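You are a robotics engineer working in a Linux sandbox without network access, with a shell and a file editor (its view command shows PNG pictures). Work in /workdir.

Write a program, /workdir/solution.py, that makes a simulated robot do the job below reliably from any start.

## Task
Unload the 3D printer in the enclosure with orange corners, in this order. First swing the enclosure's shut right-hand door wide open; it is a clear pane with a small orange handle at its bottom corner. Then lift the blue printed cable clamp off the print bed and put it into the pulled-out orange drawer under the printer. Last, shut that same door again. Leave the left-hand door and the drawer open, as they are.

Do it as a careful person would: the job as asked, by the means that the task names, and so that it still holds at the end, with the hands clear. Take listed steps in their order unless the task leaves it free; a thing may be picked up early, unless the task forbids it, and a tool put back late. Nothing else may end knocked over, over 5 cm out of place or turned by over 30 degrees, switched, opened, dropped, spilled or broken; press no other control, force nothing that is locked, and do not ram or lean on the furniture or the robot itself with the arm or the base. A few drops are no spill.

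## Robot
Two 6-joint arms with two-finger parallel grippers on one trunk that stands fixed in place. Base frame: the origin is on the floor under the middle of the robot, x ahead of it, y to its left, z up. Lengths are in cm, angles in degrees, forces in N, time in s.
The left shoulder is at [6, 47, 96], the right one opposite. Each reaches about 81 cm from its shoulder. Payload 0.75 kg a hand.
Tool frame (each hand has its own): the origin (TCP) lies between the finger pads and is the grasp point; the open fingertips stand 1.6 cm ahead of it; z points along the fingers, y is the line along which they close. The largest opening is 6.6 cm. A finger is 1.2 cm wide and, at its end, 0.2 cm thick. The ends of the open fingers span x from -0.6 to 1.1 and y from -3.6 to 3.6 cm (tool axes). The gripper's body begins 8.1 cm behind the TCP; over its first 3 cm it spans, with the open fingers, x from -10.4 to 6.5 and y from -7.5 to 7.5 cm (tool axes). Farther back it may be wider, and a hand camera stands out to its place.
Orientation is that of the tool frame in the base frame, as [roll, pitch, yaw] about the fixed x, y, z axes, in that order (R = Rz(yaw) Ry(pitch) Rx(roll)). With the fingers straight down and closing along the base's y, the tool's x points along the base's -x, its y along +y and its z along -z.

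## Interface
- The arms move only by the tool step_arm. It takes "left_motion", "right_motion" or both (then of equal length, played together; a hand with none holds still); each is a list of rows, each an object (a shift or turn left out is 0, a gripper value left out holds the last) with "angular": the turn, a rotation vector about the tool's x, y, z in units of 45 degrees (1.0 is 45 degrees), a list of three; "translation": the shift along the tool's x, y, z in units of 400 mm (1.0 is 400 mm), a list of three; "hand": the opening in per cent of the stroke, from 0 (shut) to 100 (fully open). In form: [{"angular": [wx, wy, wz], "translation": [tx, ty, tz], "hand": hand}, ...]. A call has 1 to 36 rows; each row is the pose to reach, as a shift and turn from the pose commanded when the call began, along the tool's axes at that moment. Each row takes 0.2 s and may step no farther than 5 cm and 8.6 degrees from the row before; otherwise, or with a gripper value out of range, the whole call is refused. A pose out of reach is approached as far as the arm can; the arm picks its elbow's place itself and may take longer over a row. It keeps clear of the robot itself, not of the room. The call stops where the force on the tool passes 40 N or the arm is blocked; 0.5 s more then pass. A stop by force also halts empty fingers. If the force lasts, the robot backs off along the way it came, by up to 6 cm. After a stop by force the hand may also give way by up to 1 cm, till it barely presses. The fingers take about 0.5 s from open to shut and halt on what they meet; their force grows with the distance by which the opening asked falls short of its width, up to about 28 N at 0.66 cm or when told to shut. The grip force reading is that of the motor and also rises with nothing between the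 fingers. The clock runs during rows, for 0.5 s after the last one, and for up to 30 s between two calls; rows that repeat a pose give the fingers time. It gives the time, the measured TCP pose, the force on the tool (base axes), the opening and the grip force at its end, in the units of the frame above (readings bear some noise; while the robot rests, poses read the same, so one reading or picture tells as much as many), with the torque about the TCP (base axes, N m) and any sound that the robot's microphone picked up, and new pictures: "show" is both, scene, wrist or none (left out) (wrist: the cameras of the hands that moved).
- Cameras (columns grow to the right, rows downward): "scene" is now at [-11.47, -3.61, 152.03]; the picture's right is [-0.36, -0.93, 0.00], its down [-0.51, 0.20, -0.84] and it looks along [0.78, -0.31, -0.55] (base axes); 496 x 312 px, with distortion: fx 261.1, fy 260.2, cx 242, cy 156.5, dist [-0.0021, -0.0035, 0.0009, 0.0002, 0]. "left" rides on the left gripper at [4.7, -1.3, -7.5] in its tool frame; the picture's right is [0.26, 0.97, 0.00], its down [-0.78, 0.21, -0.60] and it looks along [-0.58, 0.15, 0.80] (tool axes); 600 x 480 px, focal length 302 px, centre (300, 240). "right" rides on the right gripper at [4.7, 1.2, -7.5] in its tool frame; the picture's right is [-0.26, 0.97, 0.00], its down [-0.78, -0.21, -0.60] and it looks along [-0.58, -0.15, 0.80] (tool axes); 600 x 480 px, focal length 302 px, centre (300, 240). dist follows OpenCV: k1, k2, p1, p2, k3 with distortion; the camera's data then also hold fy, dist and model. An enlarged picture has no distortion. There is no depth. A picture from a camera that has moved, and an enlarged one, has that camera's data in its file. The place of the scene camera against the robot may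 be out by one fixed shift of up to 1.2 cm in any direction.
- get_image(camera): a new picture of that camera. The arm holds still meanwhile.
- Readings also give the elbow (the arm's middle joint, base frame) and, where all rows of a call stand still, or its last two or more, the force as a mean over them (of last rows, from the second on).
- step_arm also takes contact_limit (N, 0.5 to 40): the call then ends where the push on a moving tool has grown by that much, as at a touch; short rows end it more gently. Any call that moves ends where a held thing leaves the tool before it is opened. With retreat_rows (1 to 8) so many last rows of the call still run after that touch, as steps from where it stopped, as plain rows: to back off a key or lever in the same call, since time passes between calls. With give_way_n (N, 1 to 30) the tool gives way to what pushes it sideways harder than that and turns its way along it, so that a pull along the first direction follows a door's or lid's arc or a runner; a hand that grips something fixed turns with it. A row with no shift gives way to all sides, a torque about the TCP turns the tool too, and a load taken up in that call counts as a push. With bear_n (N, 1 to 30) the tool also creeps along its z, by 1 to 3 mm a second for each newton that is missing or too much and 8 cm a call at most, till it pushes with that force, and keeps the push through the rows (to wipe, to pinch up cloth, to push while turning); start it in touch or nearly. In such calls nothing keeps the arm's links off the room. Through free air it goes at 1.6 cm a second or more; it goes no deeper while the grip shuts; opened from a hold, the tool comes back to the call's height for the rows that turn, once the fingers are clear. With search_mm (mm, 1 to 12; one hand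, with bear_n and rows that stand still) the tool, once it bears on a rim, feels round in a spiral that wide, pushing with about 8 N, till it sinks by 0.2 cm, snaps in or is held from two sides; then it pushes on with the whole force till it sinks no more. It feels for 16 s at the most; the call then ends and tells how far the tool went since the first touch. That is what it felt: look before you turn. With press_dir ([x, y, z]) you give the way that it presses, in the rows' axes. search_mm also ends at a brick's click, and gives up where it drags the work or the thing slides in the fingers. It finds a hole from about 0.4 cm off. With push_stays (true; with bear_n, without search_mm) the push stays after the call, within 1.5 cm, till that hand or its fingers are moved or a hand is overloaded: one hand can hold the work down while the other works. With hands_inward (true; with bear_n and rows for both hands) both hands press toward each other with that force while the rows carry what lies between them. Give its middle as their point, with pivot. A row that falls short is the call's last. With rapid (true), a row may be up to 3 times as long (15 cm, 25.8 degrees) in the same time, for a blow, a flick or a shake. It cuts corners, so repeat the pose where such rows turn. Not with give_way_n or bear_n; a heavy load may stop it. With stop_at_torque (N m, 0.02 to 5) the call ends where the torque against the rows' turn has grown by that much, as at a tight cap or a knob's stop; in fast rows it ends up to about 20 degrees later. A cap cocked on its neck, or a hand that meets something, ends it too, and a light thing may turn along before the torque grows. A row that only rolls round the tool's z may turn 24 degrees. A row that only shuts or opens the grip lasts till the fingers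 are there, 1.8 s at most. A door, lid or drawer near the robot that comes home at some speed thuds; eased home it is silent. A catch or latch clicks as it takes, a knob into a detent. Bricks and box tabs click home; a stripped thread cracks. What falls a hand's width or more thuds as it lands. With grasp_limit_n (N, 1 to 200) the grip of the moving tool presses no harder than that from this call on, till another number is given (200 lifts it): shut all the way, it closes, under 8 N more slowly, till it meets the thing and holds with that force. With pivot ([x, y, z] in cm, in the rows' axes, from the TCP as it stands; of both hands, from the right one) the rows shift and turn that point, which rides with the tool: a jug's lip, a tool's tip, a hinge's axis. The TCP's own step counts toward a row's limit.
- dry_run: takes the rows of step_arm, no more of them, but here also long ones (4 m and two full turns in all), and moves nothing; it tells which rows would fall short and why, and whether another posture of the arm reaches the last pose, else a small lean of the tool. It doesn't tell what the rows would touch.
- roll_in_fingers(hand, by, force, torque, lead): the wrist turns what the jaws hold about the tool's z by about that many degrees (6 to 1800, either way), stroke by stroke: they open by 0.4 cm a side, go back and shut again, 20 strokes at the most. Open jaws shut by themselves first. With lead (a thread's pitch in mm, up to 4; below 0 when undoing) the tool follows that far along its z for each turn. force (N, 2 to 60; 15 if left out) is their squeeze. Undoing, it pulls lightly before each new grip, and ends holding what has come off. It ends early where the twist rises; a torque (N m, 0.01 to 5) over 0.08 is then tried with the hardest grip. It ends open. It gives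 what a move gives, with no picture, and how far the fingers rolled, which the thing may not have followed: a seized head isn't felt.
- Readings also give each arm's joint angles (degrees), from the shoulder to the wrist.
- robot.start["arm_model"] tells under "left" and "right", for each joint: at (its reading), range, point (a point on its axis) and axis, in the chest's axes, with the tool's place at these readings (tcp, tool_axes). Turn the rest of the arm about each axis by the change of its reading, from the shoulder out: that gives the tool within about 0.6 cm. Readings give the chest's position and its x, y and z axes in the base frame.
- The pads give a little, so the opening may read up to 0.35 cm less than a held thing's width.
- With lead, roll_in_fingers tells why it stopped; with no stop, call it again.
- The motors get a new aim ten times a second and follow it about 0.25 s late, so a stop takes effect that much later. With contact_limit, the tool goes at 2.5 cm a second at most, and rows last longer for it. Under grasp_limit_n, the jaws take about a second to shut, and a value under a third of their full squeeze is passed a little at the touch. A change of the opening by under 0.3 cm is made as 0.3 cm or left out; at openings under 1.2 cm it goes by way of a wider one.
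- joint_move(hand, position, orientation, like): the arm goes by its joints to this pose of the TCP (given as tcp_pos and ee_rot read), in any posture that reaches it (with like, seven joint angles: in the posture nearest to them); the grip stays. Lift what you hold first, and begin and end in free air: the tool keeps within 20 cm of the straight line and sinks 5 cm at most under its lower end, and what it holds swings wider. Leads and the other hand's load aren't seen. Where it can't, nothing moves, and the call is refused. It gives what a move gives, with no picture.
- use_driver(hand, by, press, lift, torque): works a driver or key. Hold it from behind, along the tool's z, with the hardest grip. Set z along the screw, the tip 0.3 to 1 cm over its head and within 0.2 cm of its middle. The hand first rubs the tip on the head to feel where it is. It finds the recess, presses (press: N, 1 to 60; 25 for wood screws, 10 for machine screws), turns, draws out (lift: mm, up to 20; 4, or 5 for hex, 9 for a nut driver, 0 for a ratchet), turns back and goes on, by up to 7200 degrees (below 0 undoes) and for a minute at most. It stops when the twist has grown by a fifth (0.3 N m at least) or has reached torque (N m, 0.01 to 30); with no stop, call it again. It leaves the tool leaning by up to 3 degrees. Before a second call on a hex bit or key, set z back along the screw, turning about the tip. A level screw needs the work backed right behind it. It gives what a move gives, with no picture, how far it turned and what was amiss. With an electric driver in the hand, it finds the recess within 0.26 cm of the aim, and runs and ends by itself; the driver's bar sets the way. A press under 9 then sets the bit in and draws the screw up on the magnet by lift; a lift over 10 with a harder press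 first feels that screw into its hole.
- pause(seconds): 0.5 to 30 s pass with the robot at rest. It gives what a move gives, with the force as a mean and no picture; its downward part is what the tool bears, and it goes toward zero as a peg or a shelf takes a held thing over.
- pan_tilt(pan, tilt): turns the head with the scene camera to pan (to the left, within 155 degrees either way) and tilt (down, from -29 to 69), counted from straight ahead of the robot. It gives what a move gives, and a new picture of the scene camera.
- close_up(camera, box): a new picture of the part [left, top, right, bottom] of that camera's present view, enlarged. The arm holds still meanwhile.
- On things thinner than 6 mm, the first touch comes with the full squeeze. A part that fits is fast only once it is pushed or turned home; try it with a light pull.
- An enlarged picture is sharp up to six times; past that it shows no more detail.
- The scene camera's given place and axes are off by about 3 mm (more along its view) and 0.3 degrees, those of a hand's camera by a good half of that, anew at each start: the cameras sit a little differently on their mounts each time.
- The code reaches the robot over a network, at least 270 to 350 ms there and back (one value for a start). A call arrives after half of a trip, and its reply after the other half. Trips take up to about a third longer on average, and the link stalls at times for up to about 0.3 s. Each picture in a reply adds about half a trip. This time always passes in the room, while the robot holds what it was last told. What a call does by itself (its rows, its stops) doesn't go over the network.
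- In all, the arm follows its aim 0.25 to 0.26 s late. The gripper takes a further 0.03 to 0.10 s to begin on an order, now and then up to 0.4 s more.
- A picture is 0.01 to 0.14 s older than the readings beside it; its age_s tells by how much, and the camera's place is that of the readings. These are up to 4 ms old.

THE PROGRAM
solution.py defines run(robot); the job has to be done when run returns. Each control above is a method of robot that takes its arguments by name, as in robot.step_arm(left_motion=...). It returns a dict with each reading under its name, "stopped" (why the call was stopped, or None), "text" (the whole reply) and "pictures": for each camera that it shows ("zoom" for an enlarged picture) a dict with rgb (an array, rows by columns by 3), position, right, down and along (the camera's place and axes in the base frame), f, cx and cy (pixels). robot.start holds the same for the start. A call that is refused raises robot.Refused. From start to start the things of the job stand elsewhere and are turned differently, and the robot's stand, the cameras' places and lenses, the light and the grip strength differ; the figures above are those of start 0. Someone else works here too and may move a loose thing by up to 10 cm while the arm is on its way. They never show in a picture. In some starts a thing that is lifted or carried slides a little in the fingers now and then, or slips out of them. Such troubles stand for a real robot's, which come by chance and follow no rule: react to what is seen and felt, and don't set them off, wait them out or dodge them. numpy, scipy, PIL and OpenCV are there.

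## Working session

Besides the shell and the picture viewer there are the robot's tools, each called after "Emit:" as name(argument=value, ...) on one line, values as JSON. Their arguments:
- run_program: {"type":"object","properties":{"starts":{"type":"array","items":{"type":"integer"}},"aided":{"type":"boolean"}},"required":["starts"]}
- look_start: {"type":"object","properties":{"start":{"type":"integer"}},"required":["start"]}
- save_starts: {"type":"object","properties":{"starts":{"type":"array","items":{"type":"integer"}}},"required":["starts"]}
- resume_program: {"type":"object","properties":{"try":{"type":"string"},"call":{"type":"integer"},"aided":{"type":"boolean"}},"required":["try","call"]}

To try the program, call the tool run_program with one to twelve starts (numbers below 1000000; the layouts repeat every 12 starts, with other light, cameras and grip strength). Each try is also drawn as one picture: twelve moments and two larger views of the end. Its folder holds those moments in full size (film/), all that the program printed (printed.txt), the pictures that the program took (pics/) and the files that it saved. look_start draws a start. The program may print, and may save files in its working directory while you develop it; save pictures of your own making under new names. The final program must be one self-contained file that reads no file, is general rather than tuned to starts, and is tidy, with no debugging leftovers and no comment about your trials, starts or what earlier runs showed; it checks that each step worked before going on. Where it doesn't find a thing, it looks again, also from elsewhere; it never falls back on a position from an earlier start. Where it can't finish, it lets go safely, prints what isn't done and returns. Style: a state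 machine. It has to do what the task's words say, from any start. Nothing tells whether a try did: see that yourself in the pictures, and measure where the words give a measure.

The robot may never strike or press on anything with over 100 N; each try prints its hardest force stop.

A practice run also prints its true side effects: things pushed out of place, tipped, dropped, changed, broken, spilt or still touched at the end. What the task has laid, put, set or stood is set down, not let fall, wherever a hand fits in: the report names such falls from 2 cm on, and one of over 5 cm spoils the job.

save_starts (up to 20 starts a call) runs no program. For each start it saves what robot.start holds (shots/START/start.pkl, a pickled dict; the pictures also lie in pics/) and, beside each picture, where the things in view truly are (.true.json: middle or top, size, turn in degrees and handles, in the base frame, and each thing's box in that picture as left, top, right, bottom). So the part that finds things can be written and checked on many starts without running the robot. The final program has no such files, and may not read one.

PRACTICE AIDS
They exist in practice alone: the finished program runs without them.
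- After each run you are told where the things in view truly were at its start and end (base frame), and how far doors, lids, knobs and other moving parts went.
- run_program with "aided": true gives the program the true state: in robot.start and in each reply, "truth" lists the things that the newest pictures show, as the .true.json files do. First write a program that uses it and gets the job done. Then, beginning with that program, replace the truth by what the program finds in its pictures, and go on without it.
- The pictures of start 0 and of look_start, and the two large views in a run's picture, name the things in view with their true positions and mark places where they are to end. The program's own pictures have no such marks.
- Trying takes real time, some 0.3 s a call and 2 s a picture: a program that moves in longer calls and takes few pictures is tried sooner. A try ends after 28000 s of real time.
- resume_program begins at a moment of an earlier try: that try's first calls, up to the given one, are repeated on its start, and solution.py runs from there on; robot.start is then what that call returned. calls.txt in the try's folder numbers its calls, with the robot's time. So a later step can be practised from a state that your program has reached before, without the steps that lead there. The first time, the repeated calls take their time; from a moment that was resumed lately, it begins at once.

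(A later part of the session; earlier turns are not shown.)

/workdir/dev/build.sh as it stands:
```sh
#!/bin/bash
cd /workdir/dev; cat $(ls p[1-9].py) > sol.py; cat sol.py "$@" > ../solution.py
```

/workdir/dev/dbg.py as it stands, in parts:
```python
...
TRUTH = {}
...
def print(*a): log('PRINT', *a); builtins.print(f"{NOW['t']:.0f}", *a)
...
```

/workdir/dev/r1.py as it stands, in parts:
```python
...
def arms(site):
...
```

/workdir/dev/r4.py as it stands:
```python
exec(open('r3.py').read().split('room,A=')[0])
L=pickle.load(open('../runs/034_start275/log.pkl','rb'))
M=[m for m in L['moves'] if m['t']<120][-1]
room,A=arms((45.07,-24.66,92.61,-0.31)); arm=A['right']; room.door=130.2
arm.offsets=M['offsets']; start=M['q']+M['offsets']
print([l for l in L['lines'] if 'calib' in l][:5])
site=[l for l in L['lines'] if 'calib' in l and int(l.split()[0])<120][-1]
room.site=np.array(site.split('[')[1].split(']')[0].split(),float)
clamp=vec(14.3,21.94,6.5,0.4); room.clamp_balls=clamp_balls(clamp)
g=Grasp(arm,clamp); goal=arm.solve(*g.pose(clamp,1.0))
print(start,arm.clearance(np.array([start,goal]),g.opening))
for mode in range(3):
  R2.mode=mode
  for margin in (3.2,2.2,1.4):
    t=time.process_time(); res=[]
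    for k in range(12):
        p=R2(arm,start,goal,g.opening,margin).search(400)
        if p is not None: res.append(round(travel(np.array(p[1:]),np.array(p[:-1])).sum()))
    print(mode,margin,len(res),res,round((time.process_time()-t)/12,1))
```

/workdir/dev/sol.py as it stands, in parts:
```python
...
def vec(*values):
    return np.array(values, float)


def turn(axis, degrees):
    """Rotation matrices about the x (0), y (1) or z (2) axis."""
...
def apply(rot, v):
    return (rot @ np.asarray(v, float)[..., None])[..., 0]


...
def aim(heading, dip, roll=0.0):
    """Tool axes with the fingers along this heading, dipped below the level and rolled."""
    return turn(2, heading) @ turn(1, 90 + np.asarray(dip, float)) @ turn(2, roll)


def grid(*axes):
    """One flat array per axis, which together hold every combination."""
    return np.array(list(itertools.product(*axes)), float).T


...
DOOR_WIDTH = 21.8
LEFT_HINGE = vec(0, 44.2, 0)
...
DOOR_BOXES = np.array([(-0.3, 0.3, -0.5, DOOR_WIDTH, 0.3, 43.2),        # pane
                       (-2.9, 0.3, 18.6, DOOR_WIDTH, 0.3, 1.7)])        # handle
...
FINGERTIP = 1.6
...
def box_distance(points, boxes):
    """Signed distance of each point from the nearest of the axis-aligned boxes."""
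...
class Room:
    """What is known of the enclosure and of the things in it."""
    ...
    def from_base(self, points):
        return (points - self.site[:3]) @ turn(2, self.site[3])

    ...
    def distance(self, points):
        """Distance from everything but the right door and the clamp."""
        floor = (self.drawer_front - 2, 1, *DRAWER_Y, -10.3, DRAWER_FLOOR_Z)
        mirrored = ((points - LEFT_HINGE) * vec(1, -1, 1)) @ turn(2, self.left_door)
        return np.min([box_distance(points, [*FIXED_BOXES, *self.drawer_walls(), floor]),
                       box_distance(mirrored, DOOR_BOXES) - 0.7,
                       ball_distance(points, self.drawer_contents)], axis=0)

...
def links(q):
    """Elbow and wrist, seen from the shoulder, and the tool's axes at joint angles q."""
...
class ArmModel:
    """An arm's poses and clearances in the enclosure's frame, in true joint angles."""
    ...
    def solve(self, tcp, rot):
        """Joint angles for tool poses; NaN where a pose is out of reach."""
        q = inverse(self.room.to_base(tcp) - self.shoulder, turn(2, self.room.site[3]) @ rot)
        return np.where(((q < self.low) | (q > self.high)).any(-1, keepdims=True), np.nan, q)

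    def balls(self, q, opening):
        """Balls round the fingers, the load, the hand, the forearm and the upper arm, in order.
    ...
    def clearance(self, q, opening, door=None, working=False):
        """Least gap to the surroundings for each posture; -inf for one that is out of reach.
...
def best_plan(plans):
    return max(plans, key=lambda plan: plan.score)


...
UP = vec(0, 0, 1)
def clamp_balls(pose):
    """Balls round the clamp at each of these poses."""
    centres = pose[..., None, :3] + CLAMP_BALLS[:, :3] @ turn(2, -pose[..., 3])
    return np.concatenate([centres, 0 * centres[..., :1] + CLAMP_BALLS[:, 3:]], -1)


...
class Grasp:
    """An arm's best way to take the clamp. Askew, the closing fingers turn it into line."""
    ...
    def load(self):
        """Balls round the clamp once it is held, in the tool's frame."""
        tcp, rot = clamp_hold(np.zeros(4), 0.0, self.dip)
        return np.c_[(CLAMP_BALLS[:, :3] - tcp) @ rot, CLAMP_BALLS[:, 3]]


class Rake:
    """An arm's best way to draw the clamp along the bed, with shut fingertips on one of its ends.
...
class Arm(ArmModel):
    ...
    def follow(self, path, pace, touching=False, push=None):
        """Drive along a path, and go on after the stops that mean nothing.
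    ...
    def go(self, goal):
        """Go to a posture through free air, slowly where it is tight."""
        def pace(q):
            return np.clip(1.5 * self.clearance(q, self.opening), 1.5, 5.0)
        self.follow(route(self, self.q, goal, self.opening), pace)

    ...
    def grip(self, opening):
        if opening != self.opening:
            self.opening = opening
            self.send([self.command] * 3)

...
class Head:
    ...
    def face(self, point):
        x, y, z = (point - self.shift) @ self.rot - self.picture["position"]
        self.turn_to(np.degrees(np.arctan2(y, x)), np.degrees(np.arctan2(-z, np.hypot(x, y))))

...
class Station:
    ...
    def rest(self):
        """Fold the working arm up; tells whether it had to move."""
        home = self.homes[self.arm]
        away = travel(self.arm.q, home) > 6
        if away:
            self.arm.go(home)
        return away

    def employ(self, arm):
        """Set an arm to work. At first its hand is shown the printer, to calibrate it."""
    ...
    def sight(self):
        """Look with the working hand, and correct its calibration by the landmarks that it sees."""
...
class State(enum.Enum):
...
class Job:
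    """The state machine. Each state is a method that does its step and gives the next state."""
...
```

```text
truly, at the start (base frame, cm): orange enclosure right door middle [44.4, 16.1, 114.6], turned to 0.0 degrees (shut 0.0, open 130.0); blue cable clamp middle [61.5, 33.4, 100.5], turned -154.0 degrees; orange tool drawer middle [40.3, 17.6, 84.0], slid to 13.0 (shut 0.0, open 16.0); orange enclosure left door middle [34.1, 52.4, 114.6], turned to 105.0 degrees (shut 0.0, open 130.0); black enclosure left door middle [39.3, -26.1, 123.0], turned to 99.0 degrees (shut 0.0, open 130.0); black enclosure right door middle [49.0, -62.0, 123.0], turned to 0.0 degrees (shut 0.0, open 130.0); black enclosure printer dial middle [51.9, -44.8, 101.4], turned to -50.0 degrees (shut -50.0, open 50.0); orange enclosure printer dial middle [47.7, 33.4, 96.9], turned to -50.0 degrees (shut -50.0, open 50.0); orange enclosure printer start key middle [48.6, 21.2, 97.4], slid to -0.0 (shut 0.0, open 0.2); black enclosure printer stop key middle [51.3, -57.0, 100.3], slid to -0.0 (shut 0.0, open 0.2); orange enclosure printer stop key middle [47.1, 21.2, 95.8], slid to -0.0 (shut 0.0, open 0.2); black enclosure printer start key middle [52.8, -57.0, 101.9], slid to -0.0 (shut 0.0, open 0.2); black enclosure power button middle [48.6, -25.0, 102.6], slid to -0.0 (shut 0.0, open 0.3); orange enclosure power button middle [44.0, 52.7, 97.9], slid to -0.0 (shut 0.0, open 0.3); textured steel sheet middle [60.2, 24.9, 99.5], turned -90.0 degrees; hex key middle [36.0, 17.8, 83.3], turned -86.0 degrees
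truly, at the end (base frame, cm): orange enclosure right door middle [44.4, 16.1, 114.6], turned to -0.0 degrees (shut 0.0, open 130.0); blue cable clamp middle [38.1, 17.5, 84.0], turned -153.0 degrees; orange tool drawer middle [40.3, 17.6, 84.0], slid to 13.0 (shut 0.0, open 16.0); orange enclosure left door middle [34.1, 52.4, 114.6], turned to 105.0 degrees (shut 0.0, open 130.0); orange enclosure power button middle [44.0, 52.7, 97.9], slid to -0.0 (shut 0.0, open 0.3); black enclosure left door middle [39.3, -26.1, 123.0], turned to 99.0 degrees (shut 0.0, open 130.0); black enclosure printer dial middle [51.9, -44.8, 101.4], turned to -50.0 degrees (shut -50.0, open 50.0); black enclosure right door middle [49.0, -62.0, 123.0], turned to 0.0 degrees (shut 0.0, open 130.0); orange enclosure printer dial middle [47.7, 33.4, 96.9], turned to -50.0 degrees (shut -50.0, open 50.0); black enclosure printer stop key middle [51.3, -57.0, 100.3], slid to -0.0 (shut 0.0, open 0.2); black enclosure printer start key middle [52.8, -57.0, 101.9], slid to -0.0 (shut 0.0, open 0.2); black enclosure power button middle [48.6, -25.0, 102.6], slid to -0.0 (shut 0.0, open 0.3); hex key middle [36.0, 17.8, 83.3], turned -86.0 degrees; orange nozzle drawer middle [53.3, 35.5, 84.0], slid to 0.0 (shut 0.0, open 16.0)
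truly, parts that move: orange enclosure right door turns from 0 (shut) to 130 (open) degrees: 0 at the start, 0 to 130 on the way, -0 at the end; orange tool drawer slides from 0 (shut) to 160 (open) mm: 130 at the start, 130 to 130 on the way, 130 at the end; orange enclosure left door turns from 0 (shut) to 130 (open) degrees: 105 at the start, 105 to 105 on the way, 105 at the end; black enclosure left door turns from 0 (shut) to 130 (open) degrees: 99 at the start, 99 to 99 on the way, 99 at the end; black enclosure right door turns from 0 (shut) to 130 (open) degrees: 0 at the start, 0 to 0 on the way, 0 at the end; black enclosure printer dial turns from -50 (shut) to 50 (open) degrees: -50 at the start, -50 to -50 on the way, -50 at the end; orange enclosure printer dial turns from -50 (shut) to 50 (open) degrees: -50 at the start, -50 to -50 on the way, -50 at the end; orange enclosure printer start key slides from 0 (shut) to 2 (open) mm: -0 at the start, -0 to -0 on the way, -0 at the end
235 Done: the clamp is in the drawer and the door is shut.

start 317: the program ran to its end; ended at 288 s after 101 calls; force stops 0; side effects: none; picture: runs/045_start317/film.png
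truly, at the start (base frame, cm): orange enclosure right door middle [49.4, -8.9, 114.6], turned to 0.0 degrees (shut 0.0, open 130.0); blue cable clamp middle [55.9, 6.4, 100.5], turned -127.0 degrees; orange tool drawer middle [45.3, -7.4, 84.0], slid to 13.0 (shut 0.0, open 16.0); orange enclosure left door middle [39.1, 27.4, 114.6], turned to 105.0 degrees (shut 0.0, open 130.0); orange enclosure power button middle [49.0, 27.7, 97.9], slid to -0.0 (shut 0.0, open 0.3); black enclosure left door middle [44.3, -51.1, 123.0], turned to 99.0 degrees (shut 0.0, open 130.0); hex key middle [41.0, -7.2, 83.3], turned -86.0 degrees; black enclosure power button middle [53.6, -50.0, 102.6], slid to -0.0 (shut 0.0, open 0.3); stubby screwdriver middle [47.5, -7.2, 84.7], turned -95.0 degrees; pink nozzle label middle [56.4, -47.4, 136.6], turned -90.0 degrees; orange enclosure printer dial middle [52.7, 8.4, 96.9], turned to -50.0 degrees (shut -50.0, open 50.0)
truly, at the end (base frame, cm): orange enclosure right door middle [49.4, -8.9, 114.6], turned to -0.0 degrees (shut 0.0, open 130.0); blue cable clamp middle [43.0, -7.8, 84.0], turned -163.0 degrees; orange tool drawer middle [45.2, -7.4, 84.0], slid to 13.11 (shut 0.0, open 16.0); orange enclosure left door middle [39.1, 27.4, 114.6], turned to 105.0 degrees (shut 0.0, open 130.0); black enclosure left door middle [44.3, -51.1, 123.0], turned to 99.0 degrees (shut 0.0, open 130.0); black enclosure power button middle [53.6, -50.0, 102.6], slid to -0.0 (shut 0.0, open 0.3); orange enclosure power button middle [49.0, 27.7, 97.9], slid to -0.0 (shut 0.0, open 0.3); pink nozzle label middle [56.4, -47.4, 136.6], turned -90.0 degrees; black enclosure printer dial middle [56.8, -69.8, 101.4], turned to -50.0 degrees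 (shut -50.0, open 50.0)
truly, parts that move: orange enclosure right door turns from 0 (shut) to 130 (open) degrees: 0 at the start, 0 to 128 on the way, -0 at the end; orange tool drawer slides from 0 (shut) to 160 (open) mm: 130 at the start, 130 to 131.1 on the way, 131.1 at the end; orange enclosure left door turns from 0 (shut) to 130 (open) degrees: 105 at the start, 105 to 105 on the way, 105 at the end; orange enclosure power button slides from 0 (shut) to 3 (open) mm: -0 at the start, -0 to -0 on the way, -0 at the end; black enclosure left door turns from 0 (shut) to 130 (open) degrees: 99 at the start, 99 to 99 on the way, 99 at the end; black enclosure power button slides from 0 (shut) to 3 (open) mm: -0 at the start, -0 to -0 on the way, -0 at the end; orange enclosure printer dial turns from -50 (shut) to 50 (open) degrees: -50 at the start, -50 to -50 on the way, -50 at the end; black enclosure printer dial turns from -50 (shut) to 50 (open) degrees: -50 at the start, -50 to -50 on the way, -50 at the end
288 Done: the clamp is in the drawer and the door is shut.
```

```bash
cd /workdir/dev; grep -n "rake\|grasp\|setting\|clamp \[" ../runs/045_start314/log.txt | cut -c1-170 | head -30; grep -n -B6 -A6 "Setback in SWING" ../runs/045_start312/log.txt | cut -c1-200; grep -l "Rake" *.py | head -20; ls ../shots | head -30 | tr '\n' ' '
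```

```text
3:    2   setting 1 104.31
9:   11   setting 3 104.41
10:   11   setting 4 -12.87
11:   11   setting 5 0.52
39:   64   setting 10 60.21
54:  105   setting 12 126.92
60:  105   clamp [  8.14  28.17   6.5  160.  ] -> [  8.51  28.09   6.5  161.41] overlap 0.81 -> 0.90 
61:  105   setting 16 -12.87
63:  105   grasp left score 0.3 skew 24 dip 24
64:  105   grasp right score -0.4 skew 44 dip 20
77:  122   clamp [  8.51  28.09   6.5  161.41] -> [  8.54  28.07   6.69 161.37] overlap 0.05 -> 0.06 
81:  122   setting 22 126.93
86:  135   setting 24 126.92
92:  135   clamp [ 16.24  28.47   6.5  160.  ] -> [ 16.67  28.38   6.5  162.91] overlap 0.78 -> 0.88 
93:  135   setting 28 -12.87
95:  135   grasp left score -inf skew -48 dip 20
96:  135   grasp right score -inf skew -48 dip 20
98:  135   rake left score -inf end -2.4 [ 9.49 29.    6.5 ] [ 0.34 -0.93 -0.17]
99:  135   rake right score -inf end -2.4 [10.41 22.63  6.5 ] [ 0.34 -0.93 -0.17]
103:  135   setting 29 126.93
109:  135   clamp [ 16.24  28.47   6.5  160.  ] -> [ 16.67  28.38   6.5  162.87] overlap 0.78 -> 0.88 
110:  135   setting 33 -12.87
112:  135   grasp left score -inf skew -48 dip 20
113:  135   grasp right score -inf skew -48 dip 20
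115:  135   rake left score -inf end -2.4 [ 9.49 29.    6.5 ] [ 0.34 -0.93 -0.17]
116:  135   rake right score -inf end -2.4 [10.41 22.63  6.5 ] [ 0.34 -0.93 -0.17]
120:  135   setting 34 126.92
126:  135   clamp [ 16.24  28.47   6.5  160.  ] -> [ 16.67  28.38   6.5  162.86] overlap 0.78 -> 0.88 
127:  135   setting 38 -12.87
129:  135   grasp left score -inf skew -48 dip 20
112-  163   swing right [[-45.0, 5.0, 0.0, 6.0], [0.0, 5.0, 0.0, 6.0]] 2.14 cpu 0.6
113-  163   grip 6.6 -> 6.6 
114-  163   route 5 len 112 gap 1.3 cpu 0.2
115-  175   r p=[-20.58 -15.88   6.14] miss=[0.3  0.27 0.14] e=160 up=1 trim=[-0.17 -0.17 -0.02] F=[-3. -9.  3.] w=6.6 
116-  178   r p=[-16.18 -12.65   5.98] miss=[-0.04 -0.17 -0.02] e=150 up=1 trim=[-0.13 -0.    0.01] F=[-9. -7.  4.] w=6.6 
117-  181 STOP stopped in row 3 (right hand): the held thing left the tool; the commanded pose is now the measured one
118:  181 PRINT Setback in SWING_BACK: the right arm stopped in row 3 (right hand): the held thing left the tool; the commanded pose is now the measured one
119-  181 == RECOVER 
120-  183   grip 4.2 -> 4.25 
121-  187   r p=[-20.16 -12.13   7.1 ] miss=[ 0.05 -0.13 -0.14] e=152 up=0 trim=[0. 0. 0.] F=[ 8. 10. -8.] w=4.25 T
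122-  187   setting 33 128.86
123-  187   fit 34 [-0.   -0.   -0.    0.   -0.    0.05] 23 0.45
124-  187   door 128.9 
dbg.py
force.py
h3.py
p3.py
p6.py
sol.py
sol_a.py
t17.py
0 1 10 100 101 102 103 104 105 106 107 108 109 11 110 111 112 113 114 115 116 117 118 119 120 121 122 123 124 125 
```

```bash
cd /workdir/dev; cat t17.py; echo ------; cat h3.py | head -50; echo -----; cat r5.py | head -40
```

```text
from t2 import *
import pickle
from multiprocessing import Pool
R=[x[:2] for x in pickle.load(open('../tmp/t15_old.pkl','rb')) if x[3] is not None]+[(8,vec(20.1,27.3,6.5,143))]
def one(x):
    n,c=x; o=[]
    for h in 'LR':
        m=ready(h,STANDS[ST[n]]); m.room.clamp_balls=clamp_balls(c); r=Rake(m,c)
        d=(r.goal-c[:3])/np.linalg.norm(r.goal-c[:3]); after=vec(*(r.goal-2.4*d),np.degrees(np.arctan2(d[1],d[0]))); m.room.clamp_balls=clamp_balls(after)
        o.append((r.score,h,np.round(r.info,1).tolist(),after.round(),round(Grasp(m,after).score,1)))
    return n,c[[0,1,3]].round(),max(o,key=lambda a:a[0])
if __name__=='__main__':
    for n,c,o in Pool(2).map(one,R): print(n,c,'%.1f'%o[0],*o[1:])
------
import sys,pickle,numpy as np,importlib
S=importlib.import_module(sys.argv[1]); globals().update(vars(S))
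PIV={0:(54.4,-19.6),1:(49.4,10.4),2:(49.4,-19.6),3:(49.4,-19.6),5:(49.4,-19.6),4:(44.4,5.4),9:(44.4,5.4),10:(44.4,5.4),6:(49.4,-14.6),7:(49.4,-9.6),8:(44.4,-24.6),11:(44.4,-24.6)}
import glob,json
st=pickle.load(open('../shots/100/start.pkl','rb')); lim=np.delete(st['arm_model']['left']['range'],2,axis=0)
CL={}
for s in range(108,120):
    T=json.load(open(glob.glob(f'../shots/{s}/pics/*scene*.true.json')[0]))
    T=T if isinstance(T,list) else T.get('things',T)
    c=[t for t in T if t['name']=='blue cable clamp']
    if c: CL[s%12]=vec(c[0]['centre'][0]-PIV[s%12][0],c[0]['centre'][1]-PIV[s%12][1],6.5,c[0]['yaw']+90)
rng=np.random.default_rng(0)
for L in sorted(CL):
    room=Room((*PIV[L],93,0)); room.door=127; room.left_door=float(sys.argv[2])
    arms=[ArmModel(room,vec(6,y,96),lim) for y in (47,-47)]
    def plan(c):
        room.clamp_balls=clamp_balls(c)
        g=best_plan(Grasp(a,c) for a in arms)
        if np.isfinite(g.score): return g
        r=best_plan(Rake(a,c) for a in arms)
        return r if np.isfinite(r.score) else None
    g=plan(CL[L]); res=''
    for k in range(int(sys.argv[3])):
        while True:
            a=rng.uniform(0,6.28); c=CL[L]+rng.uniform(5,10)*vec(np.cos(a),np.sin(a),0,0)
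            if 6<c[0]<27 and 9<c[1]<30: break
        p=plan(c); res+='X' if p is None else 'r' if isinstance(p,Rake) else 't' if abs(p.skew)>32 else '.'
    print(L,CL[L].round(1),(arms.index(g.arm),'score %.1f gap %.1f skew %d dip %d'%(g.score,g.gap,g.skew,g.dip)) if isinstance(g,Grasp) else g,res,flush=True)
-----
exec(open('r4.py').read().split('for mode in range(3)')[0])
for mode in map(int,sys.argv[1:]):
  R2.mode=mode
  for margin in (2.2,1.4):
    res=[]
    for k in range(40):
        r=R2(arm,start,goal,g.opening,margin); p=r.search(1600)
        res.append(r.count if p is not None else 9999)
    print(mode,margin,np.percentile(res,[25,50,75,90,100]))
```

```bash
cd /workdir/dev; cat > c1.py <<'E'
import sys,pickle,numpy as np,glob,json,os
os.environ['OMP_NUM_THREADS']='1'
from sol import *
from multiprocessing import Pool
np.set_printoptions(precision=1,suppress=True,linewidth=200)
PIV={0:(54.4,-19.6),1:(49.4,10.4),2:(49.4,-19.6),3:(49.4,-19.6),5:(49.4,-19.6),4:(44.4,5.4),9:(44.4,5.4),10:(44.4,5.4),6:(49.4,-14.6),7:(49.4,-9.6),8:(44.4,-24.6),11:(44.4,-24.6)}
BASE={6:(60,3.2,-66),7:(60.2,11.7,26),8:(58.7,-.5,58),9:(58.8,21.7,-77),10:(55.4,23.9,64),11:(58.7,-2.8,-90),0:(63,4.1,-105),1:(63.2,23.1,-140),2:(58,8.4,-108),3:(58.9,-4.6,-43),4:(61.5,33.4,-154),5:(55.9,6.4,-127)}
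CL={L:vec(b[0]-PIV[L][0],b[1]-PIV[L][1],6.5,b[2]+90) for L,b in BASE.items()}
st=pickle.load(open('../shots/100/start.pkl','rb')); lim=np.delete(st['arm_model']['left']['range'],2,axis=0)
def setup(L,c):
    room=Room((*PIV[L],93,0)); room.door=127; room.left_door=104.5; room.drawer_front=-12.9; room.clamp_balls=clamp_balls(c)
    return room,[ArmModel(room,vec(6,y,96),lim) for y in (47,-47)]
def one(x):
    L,c=x; room,arms=setup(L,c)
    g=best_plan(Grasp(a,c) for a in arms)
    if np.isfinite(g.score): return 't' if abs(g.skew)>12 else '.'
    r=best_plan(Rake(a,c) for a in arms)
    return 'r' if np.isfinite(r.score) else 'X'
def cases():
    rng=np.random.default_rng(1); out=[]
    for L in sorted(CL):
        for k in range(24):
            while True:
                a=rng.uniform(0,6.28); c=CL[L]+rng.uniform(4,10)*vec(np.cos(a),np.sin(a),0,0)+vec(0,0,0,rng.normal(0,5))
                if 6<c[0]<27 and 9<c[1]<30: break
            out.append((L,c))
    return out
if __name__=='__main__':
    C=cases(); R=Pool(2).map(one,C)
    for L in sorted(CL): print(L,CL[L],''.join(sorted(r for (l,c),r in zip(C,R) if l==L)))
    pickle.dump([(l,c,r) for (l,c),r in zip(C,R)],open('../tmp/c1.pkl','wb'))
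    print(lim)
E
time python c1.py
```

```text
0 [  8.6  23.7   6.5 -15. ] .......XXXXXrrtttttttttt
1 [ 13.8  12.7   6.5 -50. ] ........................
2 [  8.6  28.    6.5 -18. ] ...XXXXXXXXrrrrrtttttttt
3 [ 9.5 15.   6.5 47. ] ........rrrttttttttttttt
4 [ 17.1  28.    6.5 -64. ] .................ttttttt
5 [  6.5  26.    6.5 -37. ] XXrrtttttttttttttttttttt
6 [10.6 17.8  6.5 24. ] ...........XXrrrrttttttt
7 [ 10.8  21.3   6.5 116. ] .rrrtttttttttttttttttttt
8 [ 14.3  24.1   6.5 148. ] ..Xrrrrttttttttttttttttt
9 [14.4 16.3  6.5 13. ] .......................t
10 [ 11.   18.5   6.5 154. ] ........................
11 [14.3 21.8  6.5  0. ] .............rtttttttttt
[[-175.  175.]
 [-104.   70.]
 [   2.  178.]
 [-175.  175.]
 [-105.  126.]
 [-175.  175.]]
real	0m14.211s
user	0m17.791s
sys	0m1.106s
```

```bash
cd /workdir/dev; cat > c2.py <<'E'
from c1 import *
C=[(l,c) for l,c,r in pickle.load(open('../tmp/c1.pkl','rb')) if r=='X']+[(2,vec(16.67,28.38,6.5,162.9))]
names=['f']*10+['rail']*5+['br1','br2','wr1','wr2','cam']+[f'fore{i}' for i in range(11)]+[f'up{i}' for i in range(8)]
def two(x):
    L,c=x; room,arms=setup(L,c); o=f'{L} {c[[0,1,3]]}'
    end,heading,dip,roll=grid((-2.6,2.6),range(-70,71,3),range(4,51,2),range(-180,180,15))
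    rot=aim(heading,dip,roll)
    low=np.where(rot[:,2,0]<0,1.1,-0.6)
    tip=c[:3]+np.outer(end,turn(2,c[3])[:,0])+1.4*UP
    tcp=tip-apply(rot,np.c_[low,0*low,0*low+FINGERTIP])
    for a,h in zip(arms,'LR'):
        q=a.solve(tcp,rot); g=a.clearance(q,0.,working=True); k=g.argmax()
        if not np.isfinite(g[k]): o+=f' | {h} unreachable'; continue
        cen,rad=a.balls(q[k][None],0.); d=(room.distance(room.from_base(cen))-rad)[0]; d[:10]=9
        o+=f' | {h} gap {g[k]:.1f} hd {heading[k]:.0f} dip {dip[k]:.0f} roll {roll[k]:.0f} e {q[k,2]:.0f} w {q[k,4]:.0f} '+','.join(f'{names[i]}:{d[i]:.1f}' for i in np.argsort(d)[:2])
    return o
if __name__=='__main__':
    for o in Pool(2).map(two,C): print(o)
E
time python c2.py
```

```text
0 [ 17.   25.2 -12.3] | L gap 0.2 hd -1 dip 20 roll -30 e 25 w 48 fore9:0.2,fore10:0.6 | R unreachable
0 [ 16.7  21.7 -15.9] | L gap 0.3 hd -10 dip 18 roll -30 e 27 w 39 cam:0.3,fore9:0.4 | R gap -0.7 hd 29 dip 10 roll 15 e 27 w 17 cam:-0.7,rail:0.4
0 [ 16.6  28.2 -10.4] | L gap 0.5 hd 8 dip 20 roll -30 e 27 w 56 fore9:0.5,cam:0.6 | R unreachable
0 [ 16.5  24.1 -19.9] | L gap 0.3 hd -4 dip 20 roll -30 e 31 w 45 fore9:0.3,cam:0.6 | R unreachable
0 [ 16.9  27.1 -18.2] | L gap 0.2 hd 5 dip 18 roll -30 e 31 w 51 cam:0.2,fore9:0.3 | R unreachable
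2 [ 15.   29.4 -16.4] | L gap 0.1 hd 26 dip 18 roll -30 e 30 w 78 fore10:0.1,cam:0.2 | R gap -1.5 hd 44 dip 12 roll -150 e 26 w 14 br1:-1.5,rail:-1.1
2 [ 17.5  29.2 -14.9] | L gap -0.5 hd 23 dip 14 roll -30 e 26 w 73 fore10:-0.5,cam:-0.5 | R unreachable
2 [ 17.3  29.8 -20.2] | L gap -0.8 hd 23 dip 12 roll -30 e 35 w 71 cam:-0.8,fore10:-0.8 | R unreachable
2 [ 16.3  26.2 -22.4] | L gap -0.0 hd 17 dip 18 roll -30 e 29 w 69 fore10:-0.0,cam:0.2 | R gap 0.2 hd 38 dip 18 roll 30 e 23 w 25 cam:0.2,rail:0.4
2 [ 14.8  28.1 -11. ] | L gap 0.4 hd 23 dip 20 roll -30 e 27 w 76 fore10:0.4,cam:0.6 | R gap 0.3 hd 38 dip 18 roll 30 e 25 w 25 cam:0.3,rail:0.4
2 [ 16.6  26.2 -11.3] | L gap -0.1 hd 17 dip 16 roll -30 e 26 w 69 cam:-0.1,rail:0.0 | R gap 0.2 hd 47 dip 18 roll 30 e 26 w 23 cam:0.2,rail:0.4
2 [ 16.2  26.1 -16.8] | L gap 0.2 hd 17 dip 18 roll -30 e 26 w 70 fore10:0.2,cam:0.2 | R gap 0.6 hd 41 dip 20 roll 30 e 22 w 27 cam:0.6,rail:0.8
2 [ 16.9  27.5 -24. ] | L gap -0.3 hd 20 dip 16 roll -30 e 27 w 71 fore10:-0.3,cam:-0.1 | R unreachable
5 [ 15.8  24.4 -36. ] | L gap 0.2 hd 14 dip 18 roll -30 e 29 w 67 fore10:0.2,cam:0.3 | R gap 1.0 hd 44 dip 22 roll 30 e 25 w 28 cam:1.0,rail:1.1
5 [ 14.8  29.5 -44.7] | L gap -0.1 hd 29 dip 16 roll -30 e 27 w 80 fore10:-0.1,cam:-0.1 | R unreachable
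6 [19.5 13.8 25.1] | L gap 0.6 hd -22 dip 20 roll -30 e 23 w 34 cam:0.6,up0:0.7 | R gap 0.2 hd 5 dip 18 roll 30 e 24 w 47 cam:0.2,rail:0.4
6 [20.  16.9 21.5] | L gap 0.7 hd -13 dip 22 roll -30 e 26 w 41 up0:0.7,cam:1.0 | R gap -0.4 hd 17 dip 16 roll 30 e 25 w 34 cam:-0.1,rail:0.0
8 [ 23.9  25.4 147. ] | L gap -3.0 hd -43 dip 20 roll -15 e 52 w 16 fore2:-3.0,fore3:-3.0 | R gap 1.2 hd 32 dip 24 roll 30 e 23 w 33 cam:1.3,rail:1.5
2 [ 16.7  28.4 162.9] | L gap -0.5 hd 20 dip 14 roll -30 e 36 w 69 cam:-0.5,fore10:-0.4 | R unreachable
real	0m7.714s
user	0m8.120s
sys	0m0.770s
```

```bash
cd /workdir/dev; cat > x_elbow.py <<'E'

def _elbow(self):
    st, room = self.station, self.room
    arm = st.employ(st.arms[0]); arm.grip(0)
    names=['f']*10+['rail']*5+['br1','br2','wr1','wr2','cam']+[f'fore{i}' for i in range(11)]+[f'up{i}' for i in range(8)]
    def truth_door():
        r = self.robot.get_image(camera='scene'); return TRUTH['orange enclosure left door']['now']
    st.head.face(vec(-8, 36, 4)); d0 = truth_door(); print('left door', d0, 'believed', room.left_door)
    for elbow, shoulder in ((28, 54), (50, 42), (75, 26)):
        d0 = truth_door(); room.left_door = d0
        q = vec(-52, shoulder, elbow, 0, 30, 0)
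        best = None
        for r4 in range(-100, 101, 10):
            for b in range(20, 100, 10):
                for r6 in range(-170, 171, 30):
                    c = np.array([[w, shoulder, elbow, r4, b, r6] for w in (-52., -47, -42)])
                    cen, rad = arm.balls(c, 0.); g = (room.distance(room.from_base(cen)) - rad)[:, :26].min()
                    if best is None or g > best[0]: best = g, c[0]
        q = best[1]; print('posture', q, 'gap', best[0], arm.clearance(q[None], 0.))
        if best[0] < 1: continue
        arm.go(q); st.sight()
        for w in np.arange(-50, -40, 0.5):
            t = q.copy(); t[0] = w
            arm.follow([arm.q, t], 0.7, touching=True)
            cen, rad = arm.balls(arm.q[None], 0.); pts = room.from_base(cen)
            d = (box_distance(((pts - LEFT_HINGE) * vec(1, -1, 1)) @ turn(2, room.left_door), DOOR_BOXES) - rad)[0]
            now = truth_door(); print(f'waist {arm.q[0]:.2f} bare gap {d.min():.2f} {names[d.argmin()]} door {now}')
            if abs(now - d0) > 0.8: break
        arm.follow([arm.q, q], 1.0)
    st.rest()
    return State.DONE
Job.find_clamp = _elbow
E
./build.sh dbg.py x_elbow.py
```

```text
(no output)
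```

Emit:
run_program(starts=[314,312], aided=true)

```text
start 314: the program ran to its end; ended at 254 s after 144 calls; force stops 0; side effects: none; picture: runs/046_start314/film.png
truly, at the start (base frame, cm): orange enclosure right door middle [49.4, -8.9, 114.6], turned to 0.0 degrees (shut 0.0, open 130.0); blue cable clamp middle [58.0, 8.4, 100.5], turned -108.0 degrees; orange tool drawer middle [45.3, -7.4, 84.0], slid to 13.0 (shut 0.0, open 16.0); orange enclosure left door middle [39.1, 27.4, 114.6], turned to 105.0 degrees (shut 0.0, open 130.0); orange enclosure power button middle [49.0, 27.7, 97.9], slid to -0.0 (shut 0.0, open 0.3); black enclosure left door middle [44.3, -51.1, 123.0], turned to 99.0 degrees (shut 0.0, open 130.0); hex key middle [41.0, -7.2, 83.3], turned -86.0 degrees; stubby screwdriver middle [47.5, -7.2, 84.7], turned -95.0 degrees; orange enclosure printer dial middle [52.7, 8.4, 96.9], turned to -50.0 degrees (shut -50.0, open 50.0); black enclosure power button middle [53.6, -50.0, 102.6], slid to -0.0 (shut 0.0, open 0.3); pink nozzle label middle [56.4, -47.4, 136.6], turned -90.0 degrees; textured steel sheet middle [65.2, -0.1, 99.5], turned -90.0 degrees; orange enclosure print bed middle [66.0, -0.1, 98.9], slid to -15.0 (shut -15.0, open 5.0)
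truly, at the end (base frame, cm): orange enclosure right door middle [40.9, -26.1, 114.6], turned to 127.4 degrees (shut 0.0, open 130.0); blue cable clamp middle [58.0, 8.4, 100.5], turned -108.0 degrees; orange tool drawer middle [45.3, -7.4, 84.0], slid to 13.0 (shut 0.0, open 16.0); black enclosure left door middle [44.3, -51.1, 123.0], turned to 99.0 degrees (shut 0.0, open 130.0); orange enclosure left door middle [39.3, 28.1, 114.6], turned to 109.2 degrees (shut 0.0, open 130.0); black enclosure power button middle [53.6, -50.0, 102.6], slid to -0.0 (shut 0.0, open 0.3); orange enclosure power button middle [49.0, 27.7, 97.9], slid to -0.0 (shut 0.0, open 0.3); pink nozzle label middle [56.4, -47.4, 136.6], turned -90.0 degrees; black enclosure printer dial middle [56.8, -69.8, 101.4], turned to -50.0 degrees (shut -50.0, open 50.0)
truly, parts that move: orange enclosure right door turns from 0 (shut) to 130 (open) degrees: 0 at the start, 0 to 127.4 on the way, 127.4 at the end; orange tool drawer slides from 0 (shut) to 160 (open) mm: 130 at the start, 130 to 130 on the way, 130 at the end; orange enclosure left door turns from 0 (shut) to 130 (open) degrees: 105 at the start, 105 to 109.2 on the way, 109.2 at the end; orange enclosure power button slides from 0 (shut) to 3 (open) mm: -0 at the start, -0 to -0 on the way, -0 at the end; black enclosure left door turns from 0 (shut) to 130 (open) degrees: 99 at the start, 99 to 99 on the way, 99 at the end; orange enclosure printer dial turns from -50 (shut) to 50 (open) degrees: -50 at the start, -50 to -50 on the way, -50 at the end; black enclosure power button slides from 0 (shut) to 3 (open) mm: -0 at the start, -0 to -0 on the way, -0 at the end; orange enclosure print bed slides from -150 (shut) to 50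 (open) mm: -150 at the start, -150 to -150 on the way, -150 at the end
125 left door 105.0 believed 104.45364965796986
125 posture [ -52.   54.   28. -100.   30. -170.] gap 3.980621337890625 [1.4]
140 waist -50.03 bare gap 1.16 fore10 door 105.4
142 waist -49.58 bare gap 0.97 fore10 door 106.0
145 posture [ -52.   42.   50. -100.   20. -170.] gap 2.8176698684692383 [2.01]
152 waist -50.19 bare gap 1.85 fore9 door 106.0
154 waist -49.81 bare gap 1.66 fore9 door 106.0
156 waist -49.28 bare gap 1.42 fore9 door 106.0
157 waist -48.66 bare gap 1.11 fore9 door 106.0
159 waist -48.17 bare gap 0.88 fore9 door 106.0
161 waist -47.66 bare gap 0.64 fore9 door 106.0
163 waist -47.11 bare gap 0.40 fore9 door 106.0
165 waist -46.81 bare gap 0.24 fore9 door 106.0
167 waist -46.37 bare gap 0.03 fore9 door 106.5
169 waist -45.76 bare gap -0.24 fore9 door 106.5
171 waist -45.22 bare gap -0.47 fore9 door 106.5
173 waist -44.87 bare gap -0.64 fore9 door 106.5
175 waist -44.57 bare gap -0.78 fore9 door 106.5
177 waist -44.17 bare gap -0.97 fore9 door 106.5
179 waist -43.76 bare gap -1.15 fore9 door 106.5
182 waist -43.12 bare gap -1.42 fore9 door 106.5
184 waist -42.74 bare gap -1.61 fore9 door 106.5
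186 waist -42.17 bare gap -1.86 fore9 door 106.5
188 waist -41.66 bare gap -2.09 fore9 door 106.5
190 waist -41.15 bare gap -2.29 fore9 door 106.5
194 posture [ -52.   26.   75. -100.   20. -170.] gap 1.1795148849487305 [3.8]
201 waist -49.88 bare gap 3.49 fore7 door 109.2
203 waist -49.37 bare gap 3.25 fore7 door 109.2
205 waist -49.03 bare gap 3.08 fore7 door 109.2
207 waist -48.55 bare gap 2.86 fore7 door 109.2
209 waist -47.99 bare gap 2.59 fore7 door 109.2
211 waist -47.61 bare gap 2.40 fore7 door 109.2
213 waist -47.17 bare gap 2.20 fore7 door 109.2
215 waist -46.54 bare gap 1.90 fore7 door 109.2
216 waist -46.15 bare gap 1.72 fore7 door 109.2
218 waist -45.48 bare gap 1.37 fore7 door 109.2
220 waist -44.92 bare gap 1.11 fore7 door 109.2
222 waist -44.48 bare gap 0.92 fore7 door 109.2
224 waist -43.95 bare gap 0.67 fore7 door 109.2
226 waist -43.59 bare gap 0.52 fore7 door 109.2
228 waist -42.91 bare gap 0.16 fore7 door 109.2
230 waist -42.51 bare gap -0.00 fore7 door 109.2
232 waist -42.03 bare gap -0.22 fore7 door 109.2
234 waist -41.61 bare gap -0.39 fore7 door 109.2
235 waist -41.02 bare gap -0.72 fore7 door 109.2
237 waist -40.60 bare gap -0.86 fore7 door 109.2

start 312: the program ran to its end; ended at 287 s after 178 calls; force stops 0; side effects: none; picture: runs/046_start312/film.png
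truly, at the start (base frame, cm): orange enclosure right door middle [54.4, -8.9, 114.6], turned to 0.0 degrees (shut 0.0, open 130.0); blue cable clamp middle [63.0, 4.1, 100.5], turned -105.0 degrees; orange tool drawer middle [50.3, -7.4, 84.0], slid to 13.0 (shut 0.0, open 16.0); orange enclosure left door middle [44.1, 27.4, 114.6], turned to 105.0 degrees (shut 0.0, open 130.0); orange enclosure printer dial middle [57.7, 8.4, 96.9], turned to -50.0 degrees (shut -50.0, open 50.0); orange enclosure printer stop key middle [57.1, -3.8, 95.8], slid to -0.0 (shut 0.0, open 0.2); orange enclosure printer start key middle [58.6, -3.8, 97.4], slid to -0.0 (shut 0.0, open 0.2); hex key middle [46.0, -7.2, 83.3], turned -86.0 degrees; black enclosure left door middle [49.3, -51.1, 123.0], turned to 99.0 degrees (shut 0.0, open 130.0); orange enclosure power button middle [54.0, 27.7, 97.9], slid to -0.0 (shut 0.0, open 0.3); stubby screwdriver middle [52.5, -7.2, 84.7], turned -95.0 degrees; black enclosure power button middle [58.6, -50.0, 102.6], slid to -0.0 (shut 0.0, open 0.3)
truly, at the end (base frame, cm): orange enclosure right door middle [46.0, -26.2, 114.6], turned to 128.2 degrees (shut 0.0, open 130.0); blue cable clamp middle [63.0, 4.1, 100.5], turned -105.0 degrees; orange tool drawer middle [50.3, -7.4, 84.0], slid to 13.0 (shut 0.0, open 16.0); black enclosure left door middle [49.3, -51.1, 123.0], turned to 99.0 degrees (shut 0.0, open 130.0); orange enclosure left door middle [44.1, 27.4, 114.6], turned to 105.0 degrees (shut 0.0, open 130.0); black enclosure power button middle [58.6, -50.0, 102.6], slid to -0.0 (shut 0.0, open 0.3); orange enclosure power button middle [54.0, 27.7, 97.9], slid to -0.0 (shut 0.0, open 0.3)
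truly, parts that move: orange enclosure right door turns from 0 (shut) to 130 (open) degrees: 0 at the start, 0 to 128.2 on the way, 128.2 at the end; orange tool drawer slides from 0 (shut) to 160 (open) mm: 130 at the start, 130 to 130 on the way, 130 at the end; orange enclosure left door turns from 0 (shut) to 130 (open) degrees: 105 at the start, 105 to 105 on the way, 105 at the end; orange enclosure printer dial turns from -50 (shut) to 50 (open) degrees: -50 at the start, -50 to -50 on the way, -50 at the end; orange enclosure printer stop key slides from 0 (shut) to 2 (open) mm: -0 at the start, -0 to -0 on the way, -0 at the end; orange enclosure printer start key slides from 0 (shut) to 2 (open) mm: -0 at the start, -0 to -0 on the way, -0 at the end; black enclosure left door turns from 0 (shut) to 130 (open) degrees: 99 at the start, 99 to 99 on the way, 99 at the end; orange enclosure power button slides from 0 (shut) to 3 (open) mm: -0 at the start, -0 to -0 on the way, -0 at the end
.50 bare gap 1.87 fore9 door 105.0
164 waist -43.97 bare gap 1.56 fore9 door 105.0
165 waist -43.37 bare gap 1.22 fore9 door 105.0
167 waist -42.85 bare gap 0.98 fore9 door 105.0
169 waist -42.53 bare gap 0.80 fore9 door 105.0
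171 waist -41.90 bare gap 0.47 fore9 door 105.0
173 waist -41.41 bare gap 0.21 fore9 door 105.0
175 waist -40.89 bare gap -0.08 fore9 door 105.0
177 waist -40.49 bare gap -0.28 fore9 door 105.0
181 posture [ -52.   42.   50. -100.   20. -170.] gap 4.116509437561035 [5.51]
187 waist -49.55 bare gap 4.93 fore8 door 105.0
189 waist -49.27 bare gap 4.79 fore8 door 105.0
191 waist -48.66 bare gap 4.46 fore8 door 105.0
193 waist -48.28 bare gap 4.27 fore8 door 105.0
195 waist -47.64 bare gap 3.91 fore8 door 105.0
197 waist -47.13 bare gap 3.65 fore8 door 105.0
199 waist -46.71 bare gap 3.43 fore8 door 105.0
201 waist -46.15 bare gap 3.13 fore8 door 105.0
202 waist -45.62 bare gap 2.85 fore8 door 105.0
204 waist -45.18 bare gap 2.62 fore8 door 105.0
206 waist -44.70 bare gap 2.37 fore8 door 105.0
208 waist -44.16 bare gap 2.08 fore8 door 105.0
210 waist -43.52 bare gap 1.75 fore8 door 105.0
212 waist -43.17 bare gap 1.57 fore8 door 105.0
213 waist -42.67 bare gap 1.28 fore8 door 105.0
215 waist -42.14 bare gap 1.03 fore8 door 105.0
217 waist -41.55 bare gap 0.74 fore8 door 105.0
219 waist -41.22 bare gap 0.51 fore8 door 105.0
221 waist -40.57 bare gap 0.20 fore8 door 105.0
223 waist -40.13 bare gap -0.03 fore8 door 105.0
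227 posture [ -52.   26.   75. -100.   20. -170.] gap 1.400151252746582 [6.34]
234 waist -50.12 bare gap 6.06 fore6 door 105.0
236 waist -49.71 bare gap 5.83 fore6 door 105.0
238 waist -49.08 bare gap 5.49 fore6 door 105.0
240 waist -48.67 bare gap 5.29 fore6 door 105.0
242 waist -48.22 bare gap 5.05 fore6 door 105.0
244 waist -47.68 bare gap 4.76 fore6 door 105.0
246 waist -47.21 bare gap 4.54 fore6 door 105.0
248 waist -46.72 bare gap 4.26 fore6 door 105.0
250 waist -46.24 bare gap 4.01 fore6 door 105.0
251 waist -45.79 bare gap 3.77 fore6 door 105.0
254 waist -45.29 bare gap 3.51 fore6 door 105.0
256 waist -44.80 bare gap 3.25 fore6 door 105.0
258 waist -44.40 bare gap 3.04 fore6 door 105.0
260 waist -43.73 bare gap 2.73 fore6 door 105.0
262 waist -43.23 bare gap 2.44 fore6 door 105.0
264 waist -42.75 bare gap 2.18 fore6 door 105.0
266 waist -42.31 bare gap 2.03 fore6 door 105.0
268 waist -41.52 bare gap 1.59 fore6 door 105.0
270 waist -41.11 bare gap 1.36 fore6 door 105.0
272 waist -40.68 bare gap 1.13 fore6 door 105.0
```

```bash
cd /workdir/dev; cat > x_elbow.py <<'E'

def _elbow(self):
    st, room = self.station, self.room
    arm = st.employ(st.arms[0]); arm.grip(0)
    def truth_door():
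        for pan, tilt in ((35, 25), (45, 10), (20, 30)):
            r = self.robot.pan_tilt(pan=pan, tilt=tilt)
            for t in r['truth']:
                if t['name'] == 'orange enclosure left door': return t['now'], np.array(t['pivot'])
        return None, None
    def edge(d, piv): return piv[:2] + DOOR_WIDTH * vec(-np.sin(np.radians(d)), -np.cos(np.radians(d)))
    def place(q, d, piv):
        e = edge(d, piv) - arm.shoulder[:2]; u = turn(2, q[0])[:2, :2].T @ e
        el, wr, _ = links(q); return u[0] - np.hypot(*el[:2]), u[1]
    for elbow in ELBOWS:
        d0, piv = truth_door(); room.left_door = d0
        shoulder = 54 - (elbow - 28) * 0.56
        e = edge(d0, piv) - arm.shoulder[:2]; a, r = np.degrees(np.arctan2(e[1], e[0])), np.hypot(*e)
        along = place(vec(a - 10, shoulder, elbow, 0, 0, 0), d0, piv)[0]
        lateral = 5.6 if along < 1 else 4.2 if along < 2.5 else 3.0 if along < 6 else 2.2
        w0, w1 = a - np.degrees(np.arcsin(7.6 / r)), a - np.degrees(np.arcsin(lateral / r))
        best = None
        for r4 in range(-100, 101, 20):
            for b in range(20, 100, 10):
                for r6 in range(-150, 151, 30):
                    c = np.array([[w, shoulder, elbow, r4, b, r6] for w in np.linspace(w0, w1, 3)])
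                    cen, rad = arm.balls(c, 0.); g = min((room.distance(room.from_base(cen)) - rad)[:, :24].min(), 3) - abs(r4) / 500 - abs(r6) / 1000
                    if best is None or g > best[0]: best = g, c[0]
        q = best[1]
        if best[0] < 0.6: print(elbow, 'no posture', best[0]); continue
        arm.go(q); dm = truth_door()[0]
        t = q.copy(); t[0] = w1
        arm.follow([arm.q, t], 0.4, touching=True); far = arm.q.copy()
        arm.follow([arm.q, q], 1.0)
        d1 = truth_door()[0]
        print(f'elbow {elbow} r4 {q[3]:.0f} door {d0} {dm} -> {d1} edge beyond elbow %.1f lateral %.2f' % place(far, d1, piv), 'off %.2f' % arm.offsets[0])
    st.rest()
    return State.DONE
Job.find_clamp = _elbow
ELBOWS = (26, 33, 40, 47, 54, 62, 72)
E
./build.sh dbg.py x_elbow.py
```

```text
(no output)
```

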